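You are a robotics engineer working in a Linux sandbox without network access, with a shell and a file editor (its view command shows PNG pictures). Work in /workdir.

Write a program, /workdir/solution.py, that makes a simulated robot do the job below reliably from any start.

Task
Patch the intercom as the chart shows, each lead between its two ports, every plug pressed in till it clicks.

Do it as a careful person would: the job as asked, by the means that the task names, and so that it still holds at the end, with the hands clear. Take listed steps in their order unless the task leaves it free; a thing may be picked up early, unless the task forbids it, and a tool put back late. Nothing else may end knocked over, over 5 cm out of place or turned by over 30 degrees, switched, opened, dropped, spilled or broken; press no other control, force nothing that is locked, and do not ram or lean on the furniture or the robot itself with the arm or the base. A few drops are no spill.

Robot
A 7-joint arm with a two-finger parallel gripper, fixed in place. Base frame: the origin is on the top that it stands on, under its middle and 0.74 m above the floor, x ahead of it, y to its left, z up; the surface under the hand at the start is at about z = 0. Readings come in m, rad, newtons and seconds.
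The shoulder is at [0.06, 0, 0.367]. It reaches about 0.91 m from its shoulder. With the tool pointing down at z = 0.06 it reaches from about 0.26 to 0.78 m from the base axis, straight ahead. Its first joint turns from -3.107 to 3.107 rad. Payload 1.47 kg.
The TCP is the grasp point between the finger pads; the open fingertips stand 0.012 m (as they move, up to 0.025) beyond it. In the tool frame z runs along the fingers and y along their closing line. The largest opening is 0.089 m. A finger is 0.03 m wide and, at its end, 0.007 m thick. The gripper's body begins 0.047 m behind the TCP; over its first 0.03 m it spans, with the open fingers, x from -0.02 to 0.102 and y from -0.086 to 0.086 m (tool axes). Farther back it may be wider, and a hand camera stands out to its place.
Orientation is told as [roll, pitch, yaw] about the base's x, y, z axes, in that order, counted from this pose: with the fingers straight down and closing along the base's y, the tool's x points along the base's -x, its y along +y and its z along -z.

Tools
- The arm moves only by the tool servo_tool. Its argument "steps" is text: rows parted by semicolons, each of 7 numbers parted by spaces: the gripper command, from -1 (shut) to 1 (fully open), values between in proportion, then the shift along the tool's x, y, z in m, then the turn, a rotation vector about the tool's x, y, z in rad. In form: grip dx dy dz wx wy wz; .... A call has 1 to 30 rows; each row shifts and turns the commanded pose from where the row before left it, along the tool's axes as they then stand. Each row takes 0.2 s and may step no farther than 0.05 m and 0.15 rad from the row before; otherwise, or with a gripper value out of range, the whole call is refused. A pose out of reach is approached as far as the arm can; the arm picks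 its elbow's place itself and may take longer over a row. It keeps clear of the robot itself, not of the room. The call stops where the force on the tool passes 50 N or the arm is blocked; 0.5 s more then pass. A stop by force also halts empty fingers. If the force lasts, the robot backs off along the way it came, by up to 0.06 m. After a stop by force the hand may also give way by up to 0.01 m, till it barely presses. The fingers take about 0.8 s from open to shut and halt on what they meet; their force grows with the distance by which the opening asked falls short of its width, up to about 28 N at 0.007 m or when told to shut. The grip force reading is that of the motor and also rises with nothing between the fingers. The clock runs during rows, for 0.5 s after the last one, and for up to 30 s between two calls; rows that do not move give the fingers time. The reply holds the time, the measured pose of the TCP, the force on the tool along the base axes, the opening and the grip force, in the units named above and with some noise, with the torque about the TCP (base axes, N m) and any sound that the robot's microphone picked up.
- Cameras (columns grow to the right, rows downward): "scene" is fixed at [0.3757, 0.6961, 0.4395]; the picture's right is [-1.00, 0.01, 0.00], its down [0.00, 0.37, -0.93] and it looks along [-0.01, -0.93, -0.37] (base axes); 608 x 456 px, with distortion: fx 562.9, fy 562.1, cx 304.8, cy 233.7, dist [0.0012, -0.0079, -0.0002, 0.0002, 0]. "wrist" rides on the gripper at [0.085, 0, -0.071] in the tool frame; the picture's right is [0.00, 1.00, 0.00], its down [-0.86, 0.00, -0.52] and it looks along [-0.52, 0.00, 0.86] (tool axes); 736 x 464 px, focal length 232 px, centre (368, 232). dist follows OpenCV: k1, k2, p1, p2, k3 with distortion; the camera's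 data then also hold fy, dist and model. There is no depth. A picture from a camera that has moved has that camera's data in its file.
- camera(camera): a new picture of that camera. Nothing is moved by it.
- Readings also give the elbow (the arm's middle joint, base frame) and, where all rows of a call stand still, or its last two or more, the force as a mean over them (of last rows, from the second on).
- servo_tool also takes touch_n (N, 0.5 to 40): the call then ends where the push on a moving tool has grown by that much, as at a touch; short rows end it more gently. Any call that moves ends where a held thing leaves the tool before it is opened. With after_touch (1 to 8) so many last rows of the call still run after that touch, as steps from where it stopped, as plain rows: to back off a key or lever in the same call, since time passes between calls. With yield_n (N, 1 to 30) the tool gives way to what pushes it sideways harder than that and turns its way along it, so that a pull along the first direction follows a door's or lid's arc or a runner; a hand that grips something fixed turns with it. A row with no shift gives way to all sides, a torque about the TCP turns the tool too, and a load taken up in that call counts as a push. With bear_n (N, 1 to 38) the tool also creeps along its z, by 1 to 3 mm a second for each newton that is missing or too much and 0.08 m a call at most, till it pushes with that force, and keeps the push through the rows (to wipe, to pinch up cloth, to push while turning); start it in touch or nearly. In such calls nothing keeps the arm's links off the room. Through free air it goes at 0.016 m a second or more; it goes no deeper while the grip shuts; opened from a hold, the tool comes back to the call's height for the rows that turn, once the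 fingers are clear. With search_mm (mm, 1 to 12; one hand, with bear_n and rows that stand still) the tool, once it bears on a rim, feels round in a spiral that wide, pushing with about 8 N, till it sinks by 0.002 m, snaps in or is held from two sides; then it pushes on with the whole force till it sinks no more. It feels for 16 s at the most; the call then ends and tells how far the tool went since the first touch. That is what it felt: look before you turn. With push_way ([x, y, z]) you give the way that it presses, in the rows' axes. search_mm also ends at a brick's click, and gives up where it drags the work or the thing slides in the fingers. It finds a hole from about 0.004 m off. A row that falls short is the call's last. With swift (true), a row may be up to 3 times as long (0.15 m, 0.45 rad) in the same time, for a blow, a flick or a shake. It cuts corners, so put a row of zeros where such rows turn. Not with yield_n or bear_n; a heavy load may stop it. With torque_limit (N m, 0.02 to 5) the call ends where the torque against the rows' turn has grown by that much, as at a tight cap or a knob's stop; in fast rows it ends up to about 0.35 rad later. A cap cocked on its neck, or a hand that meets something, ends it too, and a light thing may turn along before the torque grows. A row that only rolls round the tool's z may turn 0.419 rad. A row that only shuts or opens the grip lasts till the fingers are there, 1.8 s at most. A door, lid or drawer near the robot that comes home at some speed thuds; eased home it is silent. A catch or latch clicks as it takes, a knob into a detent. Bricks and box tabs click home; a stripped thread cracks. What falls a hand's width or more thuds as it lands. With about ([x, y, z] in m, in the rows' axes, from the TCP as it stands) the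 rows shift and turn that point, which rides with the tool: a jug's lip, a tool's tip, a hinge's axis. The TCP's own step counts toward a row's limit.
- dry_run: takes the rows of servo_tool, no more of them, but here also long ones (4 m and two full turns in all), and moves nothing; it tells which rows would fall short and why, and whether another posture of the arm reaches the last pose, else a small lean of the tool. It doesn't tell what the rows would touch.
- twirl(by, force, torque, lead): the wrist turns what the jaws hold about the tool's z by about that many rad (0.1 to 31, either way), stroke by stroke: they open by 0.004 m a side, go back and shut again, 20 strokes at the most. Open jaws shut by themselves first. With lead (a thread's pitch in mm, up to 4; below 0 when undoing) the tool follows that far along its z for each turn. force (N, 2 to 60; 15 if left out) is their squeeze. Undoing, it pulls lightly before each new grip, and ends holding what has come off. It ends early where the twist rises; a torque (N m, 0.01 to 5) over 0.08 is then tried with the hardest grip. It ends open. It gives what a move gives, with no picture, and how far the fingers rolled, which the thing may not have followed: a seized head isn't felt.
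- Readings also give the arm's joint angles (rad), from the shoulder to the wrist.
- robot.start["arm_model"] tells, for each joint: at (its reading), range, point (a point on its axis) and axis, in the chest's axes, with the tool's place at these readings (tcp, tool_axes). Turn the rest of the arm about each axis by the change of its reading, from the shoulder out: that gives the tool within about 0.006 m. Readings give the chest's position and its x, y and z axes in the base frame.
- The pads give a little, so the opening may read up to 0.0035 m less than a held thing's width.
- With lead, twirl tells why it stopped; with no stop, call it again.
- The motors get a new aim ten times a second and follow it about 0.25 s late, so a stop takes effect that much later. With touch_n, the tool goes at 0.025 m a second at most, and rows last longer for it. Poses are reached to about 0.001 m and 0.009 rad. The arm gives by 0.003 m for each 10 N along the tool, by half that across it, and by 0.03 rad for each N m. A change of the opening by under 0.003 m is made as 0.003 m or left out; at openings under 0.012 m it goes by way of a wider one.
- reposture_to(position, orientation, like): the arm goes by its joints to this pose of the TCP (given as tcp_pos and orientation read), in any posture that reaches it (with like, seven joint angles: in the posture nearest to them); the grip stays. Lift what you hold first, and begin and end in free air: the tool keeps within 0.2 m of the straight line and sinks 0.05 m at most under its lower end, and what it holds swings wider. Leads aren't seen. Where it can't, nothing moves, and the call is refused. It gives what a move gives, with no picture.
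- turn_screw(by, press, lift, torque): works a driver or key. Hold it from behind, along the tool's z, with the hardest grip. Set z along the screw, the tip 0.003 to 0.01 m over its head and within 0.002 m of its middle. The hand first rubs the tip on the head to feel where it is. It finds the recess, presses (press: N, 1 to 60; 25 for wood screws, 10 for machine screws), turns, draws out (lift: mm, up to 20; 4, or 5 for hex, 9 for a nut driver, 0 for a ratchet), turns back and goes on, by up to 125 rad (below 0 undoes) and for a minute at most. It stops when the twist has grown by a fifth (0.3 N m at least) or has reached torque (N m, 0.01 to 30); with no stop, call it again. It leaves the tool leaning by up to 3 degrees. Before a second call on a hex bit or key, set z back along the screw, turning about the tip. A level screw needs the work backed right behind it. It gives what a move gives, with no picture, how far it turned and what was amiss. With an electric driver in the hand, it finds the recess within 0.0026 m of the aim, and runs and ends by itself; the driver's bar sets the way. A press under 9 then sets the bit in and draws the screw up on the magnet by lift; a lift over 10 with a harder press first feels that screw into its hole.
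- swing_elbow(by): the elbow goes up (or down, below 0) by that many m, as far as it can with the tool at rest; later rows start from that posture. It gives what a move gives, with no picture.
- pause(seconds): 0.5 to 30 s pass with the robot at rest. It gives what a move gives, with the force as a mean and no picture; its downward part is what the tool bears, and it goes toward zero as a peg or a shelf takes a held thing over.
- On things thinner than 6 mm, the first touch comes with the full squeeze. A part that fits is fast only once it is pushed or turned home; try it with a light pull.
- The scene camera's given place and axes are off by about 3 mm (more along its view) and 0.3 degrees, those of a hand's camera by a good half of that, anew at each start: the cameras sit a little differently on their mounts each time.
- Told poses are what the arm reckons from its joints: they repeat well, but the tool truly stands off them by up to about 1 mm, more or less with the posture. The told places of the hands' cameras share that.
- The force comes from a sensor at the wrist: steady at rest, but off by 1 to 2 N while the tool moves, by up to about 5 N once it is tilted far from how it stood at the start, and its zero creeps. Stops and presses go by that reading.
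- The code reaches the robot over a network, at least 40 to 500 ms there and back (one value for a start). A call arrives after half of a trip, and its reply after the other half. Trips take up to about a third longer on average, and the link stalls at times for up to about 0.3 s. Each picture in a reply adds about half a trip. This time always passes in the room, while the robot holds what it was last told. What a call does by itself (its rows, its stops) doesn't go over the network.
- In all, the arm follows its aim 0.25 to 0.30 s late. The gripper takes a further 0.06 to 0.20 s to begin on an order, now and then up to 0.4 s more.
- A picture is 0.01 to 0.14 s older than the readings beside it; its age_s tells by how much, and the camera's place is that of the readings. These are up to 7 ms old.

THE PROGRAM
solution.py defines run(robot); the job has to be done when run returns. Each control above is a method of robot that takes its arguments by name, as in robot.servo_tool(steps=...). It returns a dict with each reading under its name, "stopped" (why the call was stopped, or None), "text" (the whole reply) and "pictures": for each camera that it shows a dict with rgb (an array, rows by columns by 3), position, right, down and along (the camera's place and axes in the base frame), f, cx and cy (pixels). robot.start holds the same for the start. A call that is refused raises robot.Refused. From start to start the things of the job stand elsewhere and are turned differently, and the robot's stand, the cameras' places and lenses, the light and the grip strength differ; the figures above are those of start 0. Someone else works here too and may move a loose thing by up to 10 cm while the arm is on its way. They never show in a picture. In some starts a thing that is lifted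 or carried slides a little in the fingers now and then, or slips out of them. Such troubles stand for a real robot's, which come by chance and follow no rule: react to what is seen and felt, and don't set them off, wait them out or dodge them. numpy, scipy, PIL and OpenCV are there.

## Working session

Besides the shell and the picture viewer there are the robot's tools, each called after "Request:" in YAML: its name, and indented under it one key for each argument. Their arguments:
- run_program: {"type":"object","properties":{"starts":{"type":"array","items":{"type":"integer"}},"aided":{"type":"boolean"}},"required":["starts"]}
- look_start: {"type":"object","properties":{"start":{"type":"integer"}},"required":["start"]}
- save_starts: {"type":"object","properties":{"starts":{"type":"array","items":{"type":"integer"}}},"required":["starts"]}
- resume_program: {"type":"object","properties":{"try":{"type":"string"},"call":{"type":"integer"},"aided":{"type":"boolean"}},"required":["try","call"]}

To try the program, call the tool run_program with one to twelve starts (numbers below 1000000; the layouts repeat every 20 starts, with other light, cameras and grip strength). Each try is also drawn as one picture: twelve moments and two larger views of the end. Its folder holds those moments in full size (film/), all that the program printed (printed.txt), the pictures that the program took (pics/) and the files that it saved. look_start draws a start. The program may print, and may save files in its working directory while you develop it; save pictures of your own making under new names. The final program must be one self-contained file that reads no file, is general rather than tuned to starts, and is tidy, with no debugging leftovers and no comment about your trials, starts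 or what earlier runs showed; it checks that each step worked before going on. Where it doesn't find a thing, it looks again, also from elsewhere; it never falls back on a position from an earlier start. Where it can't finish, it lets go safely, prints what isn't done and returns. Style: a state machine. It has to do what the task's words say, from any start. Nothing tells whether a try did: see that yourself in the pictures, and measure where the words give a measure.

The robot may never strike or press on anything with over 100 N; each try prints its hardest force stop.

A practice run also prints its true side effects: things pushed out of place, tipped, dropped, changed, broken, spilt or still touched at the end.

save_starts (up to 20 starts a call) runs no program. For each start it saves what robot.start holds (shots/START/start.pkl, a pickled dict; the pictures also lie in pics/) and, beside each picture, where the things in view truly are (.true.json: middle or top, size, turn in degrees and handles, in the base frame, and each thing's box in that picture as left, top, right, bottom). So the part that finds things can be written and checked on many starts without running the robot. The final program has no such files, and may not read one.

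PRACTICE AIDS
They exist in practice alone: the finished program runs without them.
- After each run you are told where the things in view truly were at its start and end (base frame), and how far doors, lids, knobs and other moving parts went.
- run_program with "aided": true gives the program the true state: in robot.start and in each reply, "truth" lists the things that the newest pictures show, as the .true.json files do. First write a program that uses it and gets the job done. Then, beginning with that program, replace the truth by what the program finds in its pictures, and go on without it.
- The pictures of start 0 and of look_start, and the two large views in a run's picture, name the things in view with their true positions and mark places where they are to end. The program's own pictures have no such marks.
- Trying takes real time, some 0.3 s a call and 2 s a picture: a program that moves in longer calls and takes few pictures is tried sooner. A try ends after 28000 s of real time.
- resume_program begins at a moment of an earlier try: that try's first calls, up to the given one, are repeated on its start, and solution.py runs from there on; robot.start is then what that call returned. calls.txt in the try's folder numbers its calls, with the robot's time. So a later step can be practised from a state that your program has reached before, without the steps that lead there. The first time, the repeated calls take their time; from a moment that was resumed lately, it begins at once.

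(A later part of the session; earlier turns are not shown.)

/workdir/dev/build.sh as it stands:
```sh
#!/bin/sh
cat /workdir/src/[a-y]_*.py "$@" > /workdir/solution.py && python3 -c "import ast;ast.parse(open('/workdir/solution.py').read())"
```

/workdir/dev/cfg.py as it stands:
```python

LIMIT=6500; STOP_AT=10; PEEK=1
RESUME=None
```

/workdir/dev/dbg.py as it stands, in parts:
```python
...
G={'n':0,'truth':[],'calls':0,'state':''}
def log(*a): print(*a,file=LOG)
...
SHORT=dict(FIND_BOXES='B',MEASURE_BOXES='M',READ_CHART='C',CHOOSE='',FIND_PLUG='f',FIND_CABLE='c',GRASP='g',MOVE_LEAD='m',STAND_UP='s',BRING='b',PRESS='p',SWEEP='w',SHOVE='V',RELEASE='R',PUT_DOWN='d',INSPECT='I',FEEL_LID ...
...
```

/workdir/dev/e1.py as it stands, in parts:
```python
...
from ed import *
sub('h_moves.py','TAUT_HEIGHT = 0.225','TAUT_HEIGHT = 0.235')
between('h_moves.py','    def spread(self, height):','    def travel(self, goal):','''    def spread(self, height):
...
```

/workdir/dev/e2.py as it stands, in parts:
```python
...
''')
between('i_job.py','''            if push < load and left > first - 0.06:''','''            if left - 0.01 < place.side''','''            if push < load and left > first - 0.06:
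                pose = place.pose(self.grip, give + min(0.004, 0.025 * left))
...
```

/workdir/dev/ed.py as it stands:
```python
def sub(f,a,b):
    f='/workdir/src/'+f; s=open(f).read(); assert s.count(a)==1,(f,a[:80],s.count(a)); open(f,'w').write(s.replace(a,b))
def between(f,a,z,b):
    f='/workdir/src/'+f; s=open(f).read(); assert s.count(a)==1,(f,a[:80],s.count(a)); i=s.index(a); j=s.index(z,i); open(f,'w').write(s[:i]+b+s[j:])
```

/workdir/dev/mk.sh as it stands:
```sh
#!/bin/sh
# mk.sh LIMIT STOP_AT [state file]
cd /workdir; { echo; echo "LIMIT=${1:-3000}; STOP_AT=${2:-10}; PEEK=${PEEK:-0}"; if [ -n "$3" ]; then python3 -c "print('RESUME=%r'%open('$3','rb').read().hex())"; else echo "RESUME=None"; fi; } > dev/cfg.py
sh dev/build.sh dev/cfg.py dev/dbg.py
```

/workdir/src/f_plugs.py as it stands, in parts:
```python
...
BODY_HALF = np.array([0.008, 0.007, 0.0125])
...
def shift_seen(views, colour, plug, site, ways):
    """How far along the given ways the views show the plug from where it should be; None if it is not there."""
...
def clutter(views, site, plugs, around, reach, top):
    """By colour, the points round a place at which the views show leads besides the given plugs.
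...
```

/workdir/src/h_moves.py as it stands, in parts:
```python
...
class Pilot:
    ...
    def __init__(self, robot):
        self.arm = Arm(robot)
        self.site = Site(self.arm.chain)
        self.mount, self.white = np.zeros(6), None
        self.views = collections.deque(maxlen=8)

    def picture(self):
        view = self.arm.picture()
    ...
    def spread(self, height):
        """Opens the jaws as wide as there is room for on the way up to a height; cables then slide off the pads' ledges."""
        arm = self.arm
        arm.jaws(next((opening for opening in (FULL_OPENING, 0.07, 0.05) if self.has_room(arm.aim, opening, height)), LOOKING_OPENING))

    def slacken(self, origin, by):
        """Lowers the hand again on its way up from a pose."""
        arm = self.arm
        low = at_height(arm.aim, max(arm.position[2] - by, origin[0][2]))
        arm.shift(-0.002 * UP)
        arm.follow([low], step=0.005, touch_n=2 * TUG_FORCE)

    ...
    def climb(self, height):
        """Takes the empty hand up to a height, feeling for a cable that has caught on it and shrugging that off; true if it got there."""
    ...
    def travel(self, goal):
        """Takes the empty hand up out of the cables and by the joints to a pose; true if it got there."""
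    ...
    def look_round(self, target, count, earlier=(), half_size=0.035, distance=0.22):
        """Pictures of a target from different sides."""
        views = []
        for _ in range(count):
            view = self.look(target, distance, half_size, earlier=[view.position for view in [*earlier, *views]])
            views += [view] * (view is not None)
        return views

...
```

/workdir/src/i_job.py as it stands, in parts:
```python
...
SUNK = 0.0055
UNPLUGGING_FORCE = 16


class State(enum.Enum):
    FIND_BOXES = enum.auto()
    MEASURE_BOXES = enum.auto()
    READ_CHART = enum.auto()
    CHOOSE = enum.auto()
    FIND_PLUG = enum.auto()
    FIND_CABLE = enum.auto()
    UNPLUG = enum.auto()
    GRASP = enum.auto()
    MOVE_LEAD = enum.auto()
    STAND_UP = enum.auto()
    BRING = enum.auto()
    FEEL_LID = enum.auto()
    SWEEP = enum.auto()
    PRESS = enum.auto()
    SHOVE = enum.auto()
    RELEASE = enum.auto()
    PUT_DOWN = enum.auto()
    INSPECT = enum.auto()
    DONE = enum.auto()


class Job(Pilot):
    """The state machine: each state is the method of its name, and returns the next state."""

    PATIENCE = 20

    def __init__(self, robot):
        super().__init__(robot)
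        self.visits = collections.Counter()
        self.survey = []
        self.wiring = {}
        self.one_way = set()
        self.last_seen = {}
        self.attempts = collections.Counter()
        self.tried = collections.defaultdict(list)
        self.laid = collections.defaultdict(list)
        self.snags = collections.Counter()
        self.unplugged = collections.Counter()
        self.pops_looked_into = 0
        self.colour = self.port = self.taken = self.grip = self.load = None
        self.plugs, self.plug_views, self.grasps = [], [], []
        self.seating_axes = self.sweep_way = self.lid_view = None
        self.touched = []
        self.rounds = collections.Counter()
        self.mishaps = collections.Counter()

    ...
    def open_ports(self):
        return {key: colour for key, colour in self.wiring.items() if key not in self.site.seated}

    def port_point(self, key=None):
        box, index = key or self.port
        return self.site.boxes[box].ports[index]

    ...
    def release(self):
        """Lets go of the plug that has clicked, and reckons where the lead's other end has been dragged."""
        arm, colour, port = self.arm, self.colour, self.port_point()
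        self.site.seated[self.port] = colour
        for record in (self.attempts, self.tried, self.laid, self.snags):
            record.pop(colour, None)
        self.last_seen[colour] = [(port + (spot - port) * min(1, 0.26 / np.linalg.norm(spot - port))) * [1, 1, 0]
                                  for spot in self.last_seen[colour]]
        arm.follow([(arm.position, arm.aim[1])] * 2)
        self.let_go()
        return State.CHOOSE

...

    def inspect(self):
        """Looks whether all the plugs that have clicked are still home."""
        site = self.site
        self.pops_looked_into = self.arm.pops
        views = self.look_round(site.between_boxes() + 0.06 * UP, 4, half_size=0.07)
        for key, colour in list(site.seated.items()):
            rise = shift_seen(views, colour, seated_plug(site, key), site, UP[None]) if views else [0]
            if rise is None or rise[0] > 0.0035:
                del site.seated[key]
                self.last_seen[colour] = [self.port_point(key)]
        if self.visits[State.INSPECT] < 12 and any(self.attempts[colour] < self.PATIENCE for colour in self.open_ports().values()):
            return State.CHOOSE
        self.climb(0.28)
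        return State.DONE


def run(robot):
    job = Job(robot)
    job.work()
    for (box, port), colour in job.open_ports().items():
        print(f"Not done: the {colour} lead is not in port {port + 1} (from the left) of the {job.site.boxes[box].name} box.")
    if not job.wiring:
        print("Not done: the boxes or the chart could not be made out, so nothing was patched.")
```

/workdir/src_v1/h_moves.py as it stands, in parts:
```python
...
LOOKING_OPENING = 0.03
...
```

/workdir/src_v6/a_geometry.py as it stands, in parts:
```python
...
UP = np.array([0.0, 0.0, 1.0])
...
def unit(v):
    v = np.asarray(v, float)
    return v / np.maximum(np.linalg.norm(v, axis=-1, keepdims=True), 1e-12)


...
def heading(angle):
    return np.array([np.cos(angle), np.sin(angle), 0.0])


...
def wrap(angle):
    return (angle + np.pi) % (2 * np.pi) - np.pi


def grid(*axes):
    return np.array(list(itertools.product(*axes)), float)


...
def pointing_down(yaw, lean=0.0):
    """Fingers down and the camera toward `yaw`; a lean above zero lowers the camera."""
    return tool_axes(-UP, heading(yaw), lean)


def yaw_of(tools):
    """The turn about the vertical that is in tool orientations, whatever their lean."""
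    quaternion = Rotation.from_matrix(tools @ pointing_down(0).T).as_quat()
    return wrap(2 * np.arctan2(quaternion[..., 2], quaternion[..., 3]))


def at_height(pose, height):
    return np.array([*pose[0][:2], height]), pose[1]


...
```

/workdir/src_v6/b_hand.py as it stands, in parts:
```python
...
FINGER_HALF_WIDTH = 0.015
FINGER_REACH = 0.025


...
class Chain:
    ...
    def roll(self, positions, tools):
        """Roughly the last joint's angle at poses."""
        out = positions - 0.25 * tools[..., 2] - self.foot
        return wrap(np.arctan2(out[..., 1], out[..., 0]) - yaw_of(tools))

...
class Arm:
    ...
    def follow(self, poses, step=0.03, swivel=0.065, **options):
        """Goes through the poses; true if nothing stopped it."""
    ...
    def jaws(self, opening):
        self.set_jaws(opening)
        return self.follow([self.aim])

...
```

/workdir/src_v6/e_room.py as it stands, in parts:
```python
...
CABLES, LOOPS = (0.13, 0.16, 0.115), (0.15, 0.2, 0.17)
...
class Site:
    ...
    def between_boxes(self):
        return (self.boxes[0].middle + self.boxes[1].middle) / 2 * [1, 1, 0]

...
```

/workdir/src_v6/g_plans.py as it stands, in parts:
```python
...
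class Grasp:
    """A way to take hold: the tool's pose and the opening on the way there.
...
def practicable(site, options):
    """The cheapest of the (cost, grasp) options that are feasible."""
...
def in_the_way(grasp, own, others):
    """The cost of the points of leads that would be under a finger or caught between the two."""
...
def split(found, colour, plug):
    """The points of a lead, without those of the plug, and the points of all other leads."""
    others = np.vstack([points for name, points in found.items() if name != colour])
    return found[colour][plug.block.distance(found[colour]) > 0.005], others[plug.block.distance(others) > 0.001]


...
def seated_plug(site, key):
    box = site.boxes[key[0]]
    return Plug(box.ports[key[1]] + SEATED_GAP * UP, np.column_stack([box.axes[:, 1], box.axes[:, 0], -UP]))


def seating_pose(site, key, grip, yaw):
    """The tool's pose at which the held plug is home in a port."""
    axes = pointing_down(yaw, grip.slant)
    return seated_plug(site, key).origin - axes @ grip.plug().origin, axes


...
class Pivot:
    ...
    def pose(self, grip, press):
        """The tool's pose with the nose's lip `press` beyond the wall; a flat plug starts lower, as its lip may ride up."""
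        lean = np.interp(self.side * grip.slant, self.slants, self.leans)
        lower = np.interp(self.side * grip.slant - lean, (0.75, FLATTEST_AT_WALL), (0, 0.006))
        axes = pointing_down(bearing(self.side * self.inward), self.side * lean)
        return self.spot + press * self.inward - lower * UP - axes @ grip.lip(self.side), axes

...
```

```bash
cd /workdir && s(){ awk "/pic $2/{f=1} f{print} /pic $3/{if(f)exit}" runs/$1/log.txt | cut -c1-125 | head -${4:-40}; }; echo A; s 034_start18 024_ 026_ | tail -22; echo B; s 034_start13 210_ 212_ 70| tail -32; echo C; s 032_start2 099_ 101_ 70 | tail -20
```

```text
A
== RELEASE yellow (1, 2) call 148 t 276 real 623
      #149 servo_ t277 n2  [ 0.381 -0.148  0.093] F [ 0.7 -2.9 -1.5] w 0.016 J -0.2 0.2 -0.6  
      #150 servo_ t278 n1  [ 0.38  -0.147  0.094] F [ 0.   0.  -0.1] w 0.024 J -0.2 0.3 -0.6  
      #151 servo_ t279 n1  [ 0.38  -0.147  0.097] F [-0.2  0.1 -0.8] w 0.024 J -0.2 0.2 -0.6  
      #152 servo_ t280 n28 {'touch_n': 3.0} [ 0.38  -0.146  0.103] F [-0.5  0.2 -1.2] w 0.024 J -0.2 0.2 -0.6 stopped in row 
      #153 servo_ t281 n1  [ 0.381 -0.147  0.101] F [-0.5 -0.3 -0.2] w 0.024 J -0.2 0.2 -0.6  
      #154 servo_ t282 n1 {'touch_n': 6} [ 0.38  -0.148  0.096] F [-0.6 -0.3  0.3] w 0.024 J -0.2 0.3 -0.6  
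      #155 servo_ t283 n28 {'touch_n': 3.0} [ 0.38  -0.147  0.103] F [-0.6 -0.2 -0.6] w 0.024 J -0.2 0.2 -0.6 stopped in row 
   SHRUG side(tool) [-1.   0.2 -0.1] T [ 0.02  0.06 -0.01]
      pic 025_release_yellow
      #157 servo_ t284 n1  [ 0.381 -0.147  0.1  ] F [-0.7  0.   0. ] w 0.024 J -0.2 0.2 -0.6  
      #158 servo_ t285 n1 {'touch_n': 6} [ 0.38  -0.147  0.095] F [-0.4  0.3  0. ] w 0.024 J -0.2 0.3 -0.6  
      #159 servo_ t287 n12 {'touch_n': 3} [ 0.401 -0.143  0.095] F [-1.9  0.3 -1.7] w 0.03 J 0.3 0.9 -1.2 stopped in row 6: t
      #160 servo_ t288 n29 {'touch_n': 3.5} [ 0.401 -0.144  0.099] F [-2.1  0.7 -1. ] w 0.03 J 0.3 0.9 -1.2 stopped in row 3:
   SHRUG side(tool) [-0.9 -0.3 -0.2] T [-0.04  0.13  0.02]
      #161 servo_ t289 n1  [ 0.401 -0.144  0.097] F [-1.7  0.4  0.1] w 0.03 J 0.3 0.9 -1.2  
      #162 servo_ t290 n1 {'touch_n': 6} [ 0.401 -0.144  0.096] F [-1.6  0.4 -0.1] w 0.03 J 0.3 0.9 -1.2  
      #163 servo_ t291 n28 {'touch_n': 4.0} [ 0.401 -0.143  0.103] F [-2.6  0.4 -1.5] w 0.03 J 0.3 0.9 -1.2 stopped in row 4:
   SHRUG side(tool) [0.4 0.9 0.1] T [-0.07  0.19  0.01]
      #164 servo_ t292 n1  [ 0.4   -0.144  0.102] F [-2.2  0.4 -0.5] w 0.03 J 0.3 0.9 -1.2  
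      #165 servo_ t293 n2 {'touch_n': 6} [ 0.401 -0.143  0.096] F [-1.3  0.2  0. ] w 0.03 J 0.3 0.9 -1.2  
      #166 servo_ t294 n14 {'touch_n': 3} [ 0.399 -0.142  0.097] F [-2.5 -0.6  0.5] w 0.03 J 0.3 0.9 -1.2 stopped in row 3: t
B
   SHRUG side(tool) [-0.5  0.8 -0.1] T [-0.18 -0.24  0.02]
      pic 211_release_orange
      #1137 servo_ t2179 n1  [ 0.29  -0.396  0.106] F [-0.3 -0.4  0.2] w 0.0239 J 0.1 0.2 -1.3  
      #1138 servo_ t2180 n1 {'touch_n': 6} [ 0.29  -0.395  0.102] F [ 1.  -0.8  1.1] w 0.0243 J 0.1 0.2 -1.3  
      #1139 servo_ t2181 n11 {'touch_n': 3} [ 0.291 -0.393  0.102] F [ 1.1 -0.1  0.3] w 0.0304 J 0.1 0.3 -1.3 stopped in row 
      #1140 servo_ t2182 n27 {'touch_n': 3.5} [ 0.29  -0.394  0.107] F [-1.1  0.   2. ] w 0.0304 J 0.1 0.3 -1.3 stopped in ro
   SHRUG side(tool) [ 0.9 -0.5  0.2] T [-0.24 -0.3   0.01]
      #1141 servo_ t2183 n1  [ 0.291 -0.393  0.104] F [-0.2 -0.4  0.8] w 0.0304 J 0.1 0.3 -1.3  
      #1142 servo_ t2184 n1 {'touch_n': 6} [ 0.291 -0.393  0.102] F [ 0.3 -0.3  1.2] w 0.0304 J 0.1 0.3 -1.3  
      #1143 servo_ t2187 n14 {'touch_n': 3} [ 0.233 -0.426  0.101] F [2.6 2.6 0.7] w 0.03 J -0.4 -0.4 -0.7  
      #1144 servo_ t2192 n27 {'touch_n': 4.0} [ 0.233 -0.426  0.184] F [ 2.8  3.5 -2. ] w 0.03 J -0.4 -0.4 -0.8 stopped in ro
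      #1145 servo_ t2193 n1  [ 0.232 -0.427  0.182] F [ 2.5  3.3 -1.9] w 0.03 J -0.4 -0.4 -0.8  
      #1146 servo_ t2194 n2 {'touch_n': 6} [ 0.233 -0.427  0.172] F [ 1.5  2.5 -0.6] w 0.03 J -0.4 -0.4 -0.8  
      #1147 servo_ t2196 n13 {'touch_n': 4.0} [ 0.233 -0.425  0.187] F [ 3.   3.7 -2.1] w 0.03 J -0.4 -0.4 -0.8 stopped in ro
   SHRUG side(tool) [ 0.7 -0.6 -0.3] T [-0.12 -0.25 -0.01]
      #1148 servo_ t2196 n1  [ 0.233 -0.427  0.186] F [ 2.6  3.4 -1.9] w 0.03 J -0.4 -0.4 -0.8  
      #1149 servo_ t2198 n6 {'touch_n': 6} [ 0.232 -0.427  0.158] F [1.8 1.8 0.5] w 0.03 J -0.4 -0.4 -0.8  
      #1150 servo_ t2200 n4 {'touch_n': 3} [ 0.241 -0.441  0.158] F [1.2 3.3 0. ] w 0.03 J -0.4 -0.5 -0.7  
      #1151 servo_ t2201 n1  [ 0.239 -0.436  0.153] F [ 0.4  9.8 -4.5] w 0.0866 J -0.4 -0.5 -0.7  
      #1152 servo_ t2203 n16 {'touch_n': 4.5} [ 0.238 -0.431  0.16 ] F [ 1.3  7.  -3.1] w 0.0878 J -0.4 -0.5 -0.7 stopped in 
      #1153 servo_ t2204 n1  [ 0.238 -0.431  0.159] F [ 1.2  6.6 -2.6] w 0.0878 J -0.4 -0.5 -0.7  
      #1154 servo_ t2205 n2 {'touch_n': 6} [ 0.239 -0.432  0.15 ] F [ 0.8  5.4 -1.3] w 0.0885 J -0.4 -0.5 -0.6  
      #1155 servo_ t2207 n18 {'touch_n': 4.5} [ 0.237 -0.427  0.163] F [ 1.4  5.8 -2.8] w 0.0882 J -0.4 -0.5 -0.7 stopped in 
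   SHRUG side(tool) [-1.  -0.3  0.2] T [-0.01 -0.22  0.04]
      #1156 servo_ t2208 n1  [ 0.237 -0.427  0.162] F [ 1.5  5.8 -2.4] w 0.0882 J -0.4 -0.5 -0.7  
      #1157 servo_ t2209 n6 {'touch_n': 6} [ 0.238 -0.429  0.135] F [ 1.3  3.1 -0.3] w 0.0889 J -0.4 -0.5 -0.6  
      #1158 servo_ t2212 n22 {'touch_n': 3} [ 0.284 -0.425  0.135] F [ 1.   0.6 -0.2] w 0.0304 J -0.0 0.1 -1.2 stopped in row
      #1159 servo_ t2217 n20 {'touch_n': 4.5} [ 0.284 -0.424  0.235] F [ 1.5  0.6 -0.3] w 0.0304 J -0.1 0.0 -1.1  
== CHOOSE orange (1, 4) call 1159 t 2217 real 3444
== FIND_PLUG blue (0, 4) call 1159 t 2217 real 3444
      #1160 repost t2218 n1  [ 0.248 -0.449  0.204] F [1.9 1.  0.1] w 0.0304 J -0.0 -0.3 -0.9  
      pic 212_find_plug_blue
C
      #802 servo_ t1761 n30 {'touch_n': 3.5} [ 0.296 -0.066  0.106] F [-2.4  2.9 -1.1] w 0.0296 J -0.0 -0.5 -0.5 stopped in r
   SHRUG side(tool) [ 0.7  0.7 -0.1] T [-0.36  0.07 -0.03]
      #803 servo_ t1762 n1  [ 0.296 -0.067  0.104] F [-2.   2.6 -0.4] w 0.0296 J -0.0 -0.5 -0.5  
      #804 servo_ t1764 n6 {'touch_n': 6} [ 0.295 -0.067  0.076] F [-1.9  1.8  0.7] w 0.0299 J -0.0 -0.8 -0.3  
      #805 servo_ t1766 n13 {'touch_n': 3} [ 0.277 -0.066  0.077] F [-1.   1.8  0.4] w 0.0299 J 0.0 -0.5 -0.5 stopped in row 
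      #806 servo_ t1768 n30 {'touch_n': 4.0} [ 0.277 -0.066  0.08 ] F [-1.3  1.7  0.1] w 0.0299 J 0.0 -0.5 -0.6 stopped in ro
      #807 servo_ t1769 n1  [ 0.277 -0.066  0.078] F [-1.5  1.6  0.8] w 0.0299 J 0.0 -0.5 -0.6  
      #808 servo_ t1770 n2 {'touch_n': 6} [ 0.277 -0.066  0.073] F [-1.3  1.8  0.8] w 0.0299 J 0.0 -0.5 -0.5  
      #809 servo_ t1772 n30 {'touch_n': 4.0} [ 0.277 -0.066  0.079] F [-1.1  1.9  0.4] w 0.0299 J 0.0 -0.5 -0.6 stopped in ro
   SHRUG side(tool) [-0.9 -0.2  0.3] T [-0.41 -0.01 -0.01]
      #810 servo_ t1773 n1  [ 0.277 -0.067  0.077] F [-1.5  1.8  0.5] w 0.0299 J 0.0 -0.5 -0.5  
      #811 servo_ t1774 n1 {'touch_n': 6} [ 0.277 -0.067  0.073] F [-1.5  1.9  1. ] w 0.0299 J 0.0 -0.5 -0.5  
      #812 servo_ t1777 n7 {'touch_n': 3} [ 0.306 -0.053  0.073] F [-2.6  1.6  0.1] w 0.0299 J 0.0 -0.5 -0.6  
      #813 servo_ t1784 n30 {'touch_n': 4.5} [ 0.306 -0.051  0.219] F [-2.   1.4  0.3] w 0.0299 J 0.1 0.0 -1.0  
      #814 servo_ t1786 n3 {'touch_n': 4.5} [ 0.306 -0.051  0.234] F [-2.1  1.3  0.3] w 0.0299 J 0.1 0.0 -1.0  
== CHOOSE red (0, 2) call 814 t 1786 real 2769
== FIND_PLUG orange (1, 4) call 814 t 1786 real 2769
      #815 repost t1788 n1  [ 0.612 -0.088  0.207] F [-2.3  1.9  0.4] w 0.0299 J -0.0 0.1 -1.0  
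      #816 servo_ t1790 n3  [ 0.612 -0.088  0.167] F [-1.9  1.4  0.3] w 0.0299 J -0.0 0.1 -1.0  
      pic 101_find_plug_orange
```

```bash
cd /workdir && cp -r src src_v7 && cat dev/ed.py && cat > /tmp/e.py <<'EOF'
exec(open('/workdir/dev/ed.py').read())
sub('g_plans.py','''def seating_pose(site, key, grip, yaw):''','''def shoulder_presses(site, key, cables):
    """Poses at which an edge of the shut fingertips lies on a shoulder of a plug that is home, each with its cost.

    The corners of the shoulders are best, on a side that is free of cables, with the camera away from the other box."""
    box, plug, without = site.boxes[key[0]], seated_plug(site, key), copy.copy(site)
    without.seated = {other: colour for other, colour in site.seated.items() if other != key}
    top, inward = plug.middle + BODY_HALF[2] * UP, unit(site.between_boxes() - box.middle * [1, 1, 0])
    options = []
    for angle, edge, lean in grid(np.arange(8) * np.pi / 4, (-1, 1), (0, -0.15, 0.15, -0.3, 0.3)):
        ahead, axes = heading(box.pose[2] + angle), pointing_down(box.pose[2] + angle, lean)
        spot = top - edge * (0.005 + 0.01 * max(edge * lean, 0)) * ahead + 0.004 * max(-edge * lean, 0) * UP
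        press = Grasp(spot - axes @ [edge * FINGER_HALF_WIDTH, 0, SHUT_REACH], axes, 0)
        press.spot = spot
        cost = 2 * abs(lean) + 0.4 * abs(np.cos(2 * angle)) + 0.3 * ahead @ inward + 0.05 * abs(site.chain.roll(*press.pose))
        options.append((cost + in_the_way(press, cables[:0], cables), press))
    return practicable(without, options)


def seating_pose(site, key, grip, yaw):''')
sub('b_hand.py','FINGER_REACH = 0.025\n','FINGER_REACH, SHUT_REACH = 0.025, 0.0243\n')
sub('i_job.py','''    INSPECT = enum.auto()
''','''    INSPECT = enum.auto()
    FIRM = enum.auto()
''')
sub('i_job.py','''        self.pops_looked_into = 0
''','''        self.pops_looked_into = 0
        self.firmed, self.pressed_at = set(), []
''')
sub('i_job.py','''        self.site.seated[self.port] = colour
''','''        self.site.seated[self.port] = colour
        self.firmed.clear()
''')
between('i_job.py','    def inspect(self):','def run(robot):','''    def inspect(self):
        """Looks whether all the plugs that have clicked are still in their ports."""
        site = self.site
        self.pops_looked_into = self.arm.pops
        views = self.plug_views = self.look_round(site.between_boxes() + 0.06 * UP, 4, half_size=0.07)
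        for key, colour in list(site.seated.items()):
            rise = shift_seen(views, colour, seated_plug(site, key), site, UP[None]) if views else [0]
            if rise is None or rise[0] > 0.0035:
                del site.seated[key]
                self.last_seen[colour] = [self.port_point(key)]
        if self.visits[State.INSPECT] < 14 and any(self.attempts[colour] < self.PATIENCE for colour in self.open_ports().values()):
            return State.CHOOSE
        if views and site.seated.keys() - self.firmed and self.visits[State.FIRM] < 100:
            return State.FIRM
        self.climb(0.28)
        return State.DONE

    def firm(self):
        """Presses a plug once more on its shoulder, as a tug on its cable may have drawn it part of the way out.

        The fingers are shut for this, so that no cable gets between them."""
        arm, site, left = self.arm, self.site, sorted(self.site.seated.keys() - self.firmed)
        if not left or self.visits[State.FIRM] > 100:
            return State.INSPECT
        key, shrugs = left[0], self.shrugs
        plug = seated_plug(site, key)
        cables = np.vstack(split(clutter(self.plug_views, site, [plug], plug.middle, 0.045, 0.16), site.seated[key], plug))
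        options = sorted(shoulder_presses(site, key, cables),
                         key=lambda option: option[0] + 2 * sum(np.linalg.norm(option[1].spot - spot) < 0.005 for spot in self.pressed_at))
        press = next((press for _, press in options[:8] if self.travel(at_height(press.pose, 0.22))), None)
        if press is None or self.bear_on(press.pose, len(self.pressed_at) > 2) or len(self.pressed_at) > 3:
            self.firmed.add(key)
            self.pressed_at.clear()
        else:
            self.pressed_at.append(press.spot)
        self.climb(0.22)
        if self.shrugs > shrugs:
            self.firmed.clear()
        return State.FIRM

    def bear_on(self, pose, regardless):
        """Comes down with the shut fingers to a pose and pushes there; true if they came to a firm stop at its height."""
        arm, level = self.arm, pose[0][2]
        arm.jaws(0)
        if arm.opening > 0.002:
            arm.jaws(LOOKING_OPENING)
            return False
        if arm.follow([at_height(pose, level + 0.014)], step=0.005, touch_n=4):
            arm.follow([at_height(pose, level - 0.003)], step=0.002, touch_n=4)
        if arm.position[2] > level + (0.016 if regardless else 0.007):
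            return False
        arm.follow([at_height(pose, level - 0.008)], step=0.001, touch_n=22)
        return -0.003 < arm.position[2] - level < 0.0015


''')
sub('h_moves.py','''        self.views = collections.deque(maxlen=8)
''','''        self.views = collections.deque(maxlen=8)
        self.shrugs = 0
''')
sub('h_moves.py','''        arm = self.arm
        self.slacken(origin, 0.03)
''','''        arm = self.arm
        self.shrugs += 1
        self.slacken(origin, 0.03)
''')
EOF
python3 /tmp/e.py; grep -n "== INSPECT" runs/031_start10/log.txt runs/034_start13/log.txt runs/034_start8/log.txt runs/031_start0/log.txt runs/031_start11/log.txt runs/034_start12/log.txt runs/034_start18/log.txt runs/032_start*/log.txt
```

```text
def sub(f,a,b):
    f='/workdir/src/'+f; s=open(f).read(); assert s.count(a)==1,(f,a[:80],s.count(a)); open(f,'w').write(s.replace(a,b))
def between(f,a,z,b):
    f='/workdir/src/'+f; s=open(f).read(); assert s.count(a)==1,(f,a[:80],s.count(a)); i=s.index(a); j=s.index(z,i); open(f,'w').write(s[:i]+b+s[j:])
runs/031_start10/log.txt:1270:== INSPECT green (1, 3) call 994 t 1842 real 3730
runs/034_start13/log.txt:303:== INSPECT yellow (1, 2) call 238 t 428 real 861
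runs/034_start13/log.txt:1779:== INSPECT blue (1, 1) call 1389 t 2688 real 4021
runs/034_start13/log.txt:2380:== INSPECT green (1, 3) call 1862 t 3582 real 5139
runs/034_start8/log.txt:895:== INSPECT green (1, 3) call 701 t 1569 real 2519
runs/031_start0/log.txt:877:== INSPECT orange (1, 4) call 684 t 1284 real 2947
runs/031_start11/log.txt:1053:== INSPECT green (1, 3) call 808 t 1701 real 3470
runs/034_start12/log.txt:1245:== INSPECT orange (1, 4) call 970 t 1985 real 3028
runs/034_start18/log.txt:1604:== INSPECT green (1, 3) call 1190 t 2409 real 4236
runs/032_start2/log.txt:870:== INSPECT orange (0, 1) call 676 t 1483 real 2311
runs/032_start2/log.txt:1221:== INSPECT orange (1, 4) call 946 t 2082 real 3292
runs/032_start3/log.txt:1116:== INSPECT green (1, 3) call 866 t 1716 real 2879
runs/032_start3/log.txt:1644:== INSPECT blue (0, 4) call 1278 t 2805 real 5484
runs/032_start5/log.txt:968:== INSPECT orange (1, 4) call 743 t 1397 real 2215
runs/032_start7/log.txt:922:== INSPECT green (1, 3) call 715 t 1447 real 2413
```

```bash
cd /workdir && cat > /tmp/e.py <<'EOF'
exec(open('/workdir/dev/ed.py').read())
sub('i_job.py','''        self.firmed, self.pressed_at = set(), []
''','''        self.firmed, self.bad_sides = set(), collections.defaultdict(list)
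''')
between('i_job.py','    def firm(self):','    def bear_on(self','''    def firm(self):
        """Presses a plug once more on its shoulder, as a tug on its cable may have drawn it part of the way out.

        The fingers are shut for this, so that no cable gets between them. If one catches all the same, the round begins anew."""
        site, left = self.site, sorted(self.site.seated.keys() - self.firmed)
        if not left:
            return State.INSPECT
        plug, shrugs, bad = seated_plug(site, left[0]), self.shrugs, self.bad_sides[left[0]]
        cables = np.vstack(split(clutter(self.plug_views, site, [plug], plug.middle, 0.045, 0.16), site.seated[left[0]], plug))
        options = sorted(shoulder_presses(site, left[0], cables),
                         key=lambda option: option[0] + 2 * sum(np.linalg.norm(option[1].spot - spot) < 0.005 for spot in bad))
        press = next((press for _, press in options[:8] if self.travel(at_height(press.pose, 0.22))), None)
        if press is None or self.bear_on(press.pose, len(bad) > 2) or len(bad) > 4:
            self.firmed.add(left[0])
        self.climb(0.22)
        if self.shrugs > shrugs and self.visits[State.FIRM] < 40:
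            self.firmed.clear()
        if press is not None and left[0] not in self.firmed:
            bad.append(press.spot)
        return State.FIRM

''')
sub('i_job.py''','''        if views and site.seated.keys() - self.firmed and self.visits[State.FIRM] < 100:''','''        if views and site.seated.keys() - self.firmed:''')
EOF
python3 /tmp/e.py
cat >> dev/dbg.py <<'EOF'
SHORT['FIRM']='F'
_bo=Job.bear_on
def bo(self,pose,regardless):
    c=self.arm.clicks; r=_bo(self,pose,regardless); a=self.arm
    key=sorted(self.site.seated.keys()-self.firmed)[0]; e=''; dz=(a.position[2]-pose[0][2])*1000; F=a.force.round(0)
    if G.get('aided'):
        self.picture(); port=self.port_point(key)
        e=[(round((t['centre'][2]-port[2]-.012)*1000),t['tilt']) for t in G['truth'] if t['name'].endswith(' plug') and np.linalg.norm((t['centre']-port)[:2])<.008]
    log('   FIRM',key,r,'dz %.1f'%dz,F,'yaw %.2f lean %.2f'%(wrap(yaw_of(pose[1])-self.site.boxes[0].pose[2]),np.arccos(-pose[1][2,2])),'click' if a.clicks>c else '',e)
    if not r: G.setdefault('heard',[]).append('badfirm')
    return r
Job.bear_on=bo
EOF
PEEK=1 sh dev/mk.sh 3000 10 runs/031_start10/state_0994.st
```

```text
(no output)
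```

Request:
resume_program:
  try: "031_start10"
  call: 994
  aided: true

```text
start 10: the program ran to its end; ended at 2155 s after 126 calls; force stops 1, the hardest at 50 N; side effects: none; picture: runs/036_start10/film.png
truly, at the start (base frame, m): red patch lead middle [0.275, 0.232, 0.006]; red plug middle [0.169, 0.268, 0.007], turned -107.0 degrees; red plug middle [0.156, 0.228, 0.007], turned -107.0 degrees; blue patch lead middle [0.418, -0.249, 0.003]; blue plug middle [0.328, -0.209, 0.007], turned -80.0 degrees; blue plug middle [0.335, -0.251, 0.007], turned -80.0 degrees; yellow patch lead middle [0.382, 0.227, 0.003]; yellow plug middle [0.269, 0.197, 0.007], turned -65.0 degrees; yellow plug middle [0.287, 0.159, 0.007], turned -65.0 degrees; green patch lead middle [0.263, -0.314, 0.003]; green plug middle [0.159, -0.262, 0.007], turned -107.0 degrees; green plug middle [0.147, -0.302, 0.007], turned -107.0 degrees; orange patch lead middle [0.449, 0.362, 0.003]; orange plug middle [0.334, 0.381, 0.007], turned -89.0 degrees; orange plug middle [0.334, 0.339, 0.007], turned -89.0 degrees
truly, at the end (base frame, m): red patch lead middle [0.352, -0.038, 0.083]; red plug middle [0.39, 0.05, 0.067], turned -91.0 degrees; red plug middle [0.251, -0.05, 0.042], turned 90.0 degrees; blue patch lead middle [0.289, -0.056, 0.1]; blue plug middle [0.39, 0.0, 0.067], turned 91.0 degrees; blue plug middle [0.25, -0.15, 0.042], turned 91.0 degrees; yellow patch lead middle [0.324, -0.046, 0.07]; yellow plug middle [0.39, -0.05, 0.067], turned -89.0 degrees; yellow plug middle [0.25, 0.051, 0.042], turned -90.0 degrees; green patch lead middle [0.309, -0.154, 0.092]; green plug middle [0.25, -0.1, 0.042], turned 91.0 degrees;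 green plug middle [0.39, -0.1, 0.067], turned -90.0 degrees; orange patch lead middle [0.365, -0.05, 0.1]; orange plug middle [0.391, -0.15, 0.067], turned -90.0 degrees; orange plug middle [0.25, 0.0, 0.042], turned -91.0 degrees; patch chart middle [0.549, -0.124, 0.133], turned -88.0 degrees
IFFFFFFFFFFFFFI | seated 10 t 2154 real 304 Counter({'badfirm': 2})
```

```bash
cd /workdir; grep "FIRM (" runs/036_start10/log.txt; grep -n "shift" runs/036_start10/log.txt | awk '{printf "%s ", $3 $4}'; echo; sed -n '/== FIRM/,$p' runs/036_start10/log.txt | cut -c1-150 | head -34
```

```text
   FIRM (0, 0) True dz -0.7 [0. 0. 1.] yaw -2.36 lean 0.15  [(0, 2)]
   FIRM (0, 1) False dz 29.1 [ 1. -1.  1.] yaw 2.36 lean 0.30  [(0, 2)]
   FIRM (0, 1) False dz -8.4 [-2.  0.  2.] yaw 0.00 lean 0.30  [(0, 1)]
   FIRM (0, 1) True dz -1.6 [-2.  3. 20.] yaw -2.36 lean 0.30  [(-1, 2)]
   FIRM (0, 2) True dz -0.8 [-0. -1.  1.] yaw -2.36 lean 0.30  [(0, 2)]
   FIRM (0, 3) True dz -0.9 [-2. -1. 20.] yaw 2.36 lean 0.15  [(0, 5)]
   FIRM (0, 4) True dz -0.9 [-2. -0.  2.] yaw -2.36 lean 0.15  [(0, 0)]
   FIRM (1, 0) True dz -0.6 [-4.  2. 16.] yaw 0.78 lean 0.00  [(0, 3)]
   FIRM (1, 1) True dz -0.6 [-1.  2. 14.] yaw -0.00 lean 0.00  [(0, 4)]
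   FIRM (1, 2) True dz -0.1 [-7. -3. 18.] yaw 0.78 lean 0.00  [(0, 3)]
   FIRM (1, 3) True dz -0.3 [-1. -0. -0.] yaw -0.79 lean 0.00  [(0, 1)]
   FIRM (1, 4) True dz 0.0 [-7. -2. 18.] yaw 0.78 lean 0.00  [(0, 3)]
[1.] [0.7] [-2.8] [-1.2] [-1.6] [-1.5] [-0.7] [-0.1] [-1.2] [-1.1] [0.8] [-0.1] [-1.9] [-2.1] [-1.7] [-2.8] [-2.1] [-2.5] [-1.4] [-1.4] 
== FIRM green (1, 3) call 9 t 1851 real 11
      #10 repost t1858 n1  [0.267 0.067 0.22 ] F [-0.3 -0.6 -1.5] w 0.0299 J 0.0 -0.1 2.7  
      #11 servo_ t1859 n1  [0.267 0.067 0.22 ] F [-0.2 -0.6 -1.4] w 0.0 J 0.0 -0.1 2.7  
      #12 servo_ t1865 n26 {'touch_n': 4} [0.267 0.067 0.093] F [-0.2 -0.3 -1.5] w 0.0 J 0.1 -0.2 2.8  
      #13 servo_ t1867 n9 {'touch_n': 4} [0.267 0.067 0.079] F [ 0.2 -0.3 -1.1] w 0.0 J 0.1 -0.2 2.9 stopped in row 9: the force on the tool changed b
      #14 servo_ t1870 n9 {'touch_n': 22} [0.268 0.068 0.078] F [0.5 0.3 0.9] w 0.0 J 0.1 -0.2 2.9 stopped in row 9: the force on the tool changed by 
      pic 004_firm_green
   FIRM (0, 0) True dz -0.7 [0. 0. 1.] yaw -2.36 lean 0.15  [(0, 2)]
      #16 servo_ t1871 n1  [0.267 0.067 0.08 ] F [-0.1 -0.3 -1.4] w 0.0 J 0.1 -0.2 2.9  
      #17 servo_ t1877 n28 {'touch_n': 3.0} [0.267 0.065 0.22 ] F [-0.2 -0.6 -1.5] w 0.0 J 0.1 -0.0 2.7  
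== FIRM green (1, 3) call 17 t 1877 real 32
      #18 servo_ t1879 n1  [0.266 0.065 0.22 ] F [-0.2 -0.5 -1.5] w 0.0299 J 0.1 -0.0 2.7  
      #19 repost t1886 n1  [ 0.27  -0.018  0.22 ] F [-0.3 -0.2 -1.6] w 0.0299 J -0.0 0.1 -2.7  
      #20 servo_ t1887 n1  [ 0.27  -0.018  0.22 ] F [-0.4 -0.2 -1.5] w 0.0 J -0.0 0.1 -2.7  
      #21 servo_ t1893 n26 {'touch_n': 4} [ 0.271 -0.02   0.106] F [ 0.8 -0.8  0.8] w 0.0 J -0.1 0.3 -2.8 stopped in row 25: the force on the tool cha
      pic 005_firm_green
   FIRM (0, 1) False dz 29.1 [ 1. -1.  1.] yaw 2.36 lean 0.30  [(0, 2)]
      #23 servo_ t1894 n1  [ 0.27  -0.019  0.108] F [ 0.2 -0.6 -0.8] w 0.0 J -0.1 0.3 -2.8  
      #24 servo_ t1899 n23 {'touch_n': 3.0} [ 0.27  -0.019  0.218] F [-0.4 -0.2 -1.5] w 0.0 J -0.1 0.1 -2.7  
== FIRM green (1, 3) call 24 t 1899 real 53
      #25 servo_ t1901 n1  [ 0.27  -0.018  0.218] F [-0.3 -0.2 -1.5] w 0.0299 J -0.1 0.1 -2.7  
      no route (swing) [-0.166 -0.56  -0.073  2.855  0.127  1.1   -2.655] [0.24  0.011 0.22 ] 2.36
      no route (swing) [-0.166 -0.56  -0.073  2.855  0.127  1.1   -2.655] [0.24  0.011 0.22 ] 2.36
      no route (swing) [-0.166 -0.56  -0.073  2.855  0.127  1.1   -2.655] [0.267 0.017 0.22 ] -2.36
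      no route (swing) [-0.166 -0.56  -0.073  2.855  0.127  1.1   -2.655] [0.267 0.017 0.22 ] -2.36
      no route (swing) [-0.166 -0.56  -0.073  2.855  0.127  1.1   -2.655] [0.24  0.011 0.22 ] -0.79
      no route (swing) [-0.166 -0.56  -0.073  2.855  0.127  1.1   -2.655] [0.24  0.011 0.22 ] -0.79
      #26 repost t1905 n1  [0.236 0.001 0.22 ] F [-0.1 -0.4 -1.3] w 0.0299 J 0.0 0.0 0.0  
      #27 servo_ t1906 n1  [0.236 0.001 0.22 ] F [-0.1 -0.3 -1.3] w 0.0 J 0.0 0.0 0.0  
      #28 servo_ t1912 n25 {'touch_n': 4} [0.234 0.001 0.098] F [-0.3 -0.4 -1.3] w 0.0 J -0.0 0.0 -0.0  
      #29 servo_ t1915 n9 {'touch_n': 4} [0.235 0.001 0.081] F [-0.9 -0.6  0.8] w 0.0 J -0.0 0.0 -0.0  
      #30 servo_ t1916 n5 {'touch_n': 22} [0.234 0.001 0.076] F [-2.2  0.1  1.8] w 0.0 J -0.0 0.0 -0.0  
      pic 006_firm_green
   FIRM (0, 1) False dz -8.4 [-2.  0.  2.] yaw 0.00 lean 0.30  [(0, 1)]
```

```bash
cd /workdir && cat > /tmp/e.py <<'EOF'
exec(open('/workdir/dev/ed.py').read())
sub('g_plans.py','''        cost = 2 * abs(lean) + 0.4 * abs(np.cos(2 * angle)) + 0.3''','''        cost = 2 * abs(lean) + (0.4 + 10 * max(edge * lean, 0)) * abs(np.cos(2 * angle)) + 0.3''')
sub('i_job.py','at_height(press.pose, 0.22))), None)','at_height(press.pose, OVER_LOOPS))), None)')
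sub('i_job.py','self.climb(0.22)','self.climb(OVER_LOOPS)')
sub('i_job.py','- level < 0.0015','- level < 0.001')
sub('i_job.py','UNPLUGGING_FORCE = 16\n','UNPLUGGING_FORCE = 16\nOVER_LOOPS = LOOPS[2] + 0.03\n')
sub('i_job.py','''    PATIENCE = 20
''','''    PATIENCE = 20
    TIME_LIMIT = 11000
''')
sub('i_job.py','''    def port_point(self, key=None):''','''    def ports_to_try(self):
        """The open ports whose leads have not been given up."""
        in_time = self.arm.reply["time"] < self.TIME_LIMIT and self.visits[State.INSPECT] < 20
        return {key: colour for key, colour in self.open_ports().items() if in_time and self.attempts[colour] < self.PATIENCE}

    def port_point(self, key=None):''')
sub('i_job.py','''        site = self.site
        left = {key: colour for key, colour in self.open_ports().items() if self.attempts[colour] < self.PATIENCE}
''','''        site, left = self.site, self.ports_to_try()
''')
sub('i_job.py','''        if self.visits[State.INSPECT] < 14 and any(self.attempts[colour] < self.PATIENCE for colour in self.open_ports().values()):''','''        if self.ports_to_try():''')
EOF
python3 /tmp/e.py; PEEK=1 sh dev/mk.sh 3000 10 runs/031_start10/state_0994.st
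```

```text
(no output)
```

Request:
resume_program:
  try: "031_start10"
  call: 994
  aided: true

```text
start 10: the program ran to its end; ended at 2108 s after 120 calls; force stops 0; side effects: none; picture: runs/037_start10/film.png
truly, at the start (base frame, m): red patch lead middle [0.275, 0.232, 0.006]; red plug middle [0.169, 0.268, 0.007], turned -107.0 degrees; red plug middle [0.156, 0.228, 0.007], turned -107.0 degrees; blue patch lead middle [0.418, -0.249, 0.003]; blue plug middle [0.328, -0.209, 0.007], turned -80.0 degrees; blue plug middle [0.335, -0.251, 0.007], turned -80.0 degrees; yellow patch lead middle [0.382, 0.227, 0.003]; yellow plug middle [0.269, 0.197, 0.007], turned -65.0 degrees; yellow plug middle [0.287, 0.159, 0.007], turned -65.0 degrees; green patch lead middle [0.263, -0.314, 0.003]; green plug middle [0.159, -0.262, 0.007], turned -107.0 degrees; green plug middle [0.147, -0.302, 0.007], turned -107.0 degrees; orange patch lead middle [0.449, 0.362, 0.003]; orange plug middle [0.334, 0.381, 0.007], turned -89.0 degrees; orange plug middle [0.334, 0.339, 0.007], turned -89.0 degrees
truly, at the end (base frame, m): red patch lead middle [0.351, -0.039, 0.083]; red plug middle [0.39, 0.05, 0.067], turned -90.0 degrees; red plug middle [0.25, -0.05, 0.042], turned 90.0 degrees; blue patch lead middle [0.299, -0.073, 0.103]; blue plug middle [0.39, 0.0, 0.067], turned 90.0 degrees; blue plug middle [0.25, -0.15, 0.042], turned 91.0 degrees; yellow patch lead middle [0.326, -0.046, 0.076]; yellow plug middle [0.39, -0.05, 0.067], turned -89.0 degrees; yellow plug middle [0.251, 0.05, 0.042], turned -90.0 degrees; green patch lead middle [0.31, -0.156, 0.092]; green plug middle [0.25, -0.1, 0.042], turned 90.0 degrees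; green plug middle [0.39, -0.1, 0.067], turned -90.0 degrees; orange patch lead middle [0.365, -0.05, 0.1]; orange plug middle [0.391, -0.15, 0.067], turned -90.0 degrees; orange plug middle [0.25, 0.0, 0.042], turned -91.0 degrees; patch chart middle [0.549, -0.124, 0.133], turned -88.0 degrees
IFFFFFFFFFFFFI | seated 10 t 2108 real 432 Counter({'badfirm': 1})
```

```bash
cd /workdir; grep "FIRM (" runs/037_start10/log.txt; grep -c "no route" runs/037_start10/log.txt
```

```text
   FIRM (0, 0) True dz -0.5 [-1.  0.  2.] yaw -2.36 lean 0.15  [(0, 3)]
   FIRM (0, 1) False dz 30.0 [ 0. -1.  0.] yaw 2.36 lean 0.30  [(0, 2)]
   FIRM (0, 1) True dz -0.3 [-1.  0.  2.] yaw 2.36 lean 0.30  [(-1, 0)]
   FIRM (0, 2) True dz -0.6 [-0.  1.  4.] yaw -2.36 lean 0.15  [(0, 3)]
   FIRM (0, 3) True dz -0.5 [-0.  0.  2.] yaw -2.36 lean 0.15  [(0, 2)]
   FIRM (0, 4) True dz -1.0 [-2. -0.  2.] yaw -2.36 lean 0.15  [(0, 1)]
   FIRM (1, 0) True dz -0.7 [-4.  2. 15.] yaw 0.78 lean 0.00  [(0, 3)]
   FIRM (1, 1) True dz -0.5 [-2.  2. 16.] yaw -0.00 lean 0.00  [(0, 5)]
   FIRM (1, 2) True dz -0.5 [-6. -4. 19.] yaw 0.78 lean 0.00  [(-1, 1)]
   FIRM (1, 3) True dz -0.5 [-6.  4. 19.] yaw -0.79 lean 0.30  [(0, 3)]
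   FIRM (1, 4) True dz -0.3 [-8. -2. 18.] yaw 0.78 lean 0.00  [(0, 3)]
0
```

```bash
cd /workdir && rm -rf src_v7 && cp -r src src_v7
PEEK=0 sh dev/mk.sh 9000 10
```

```text
(no output)
```

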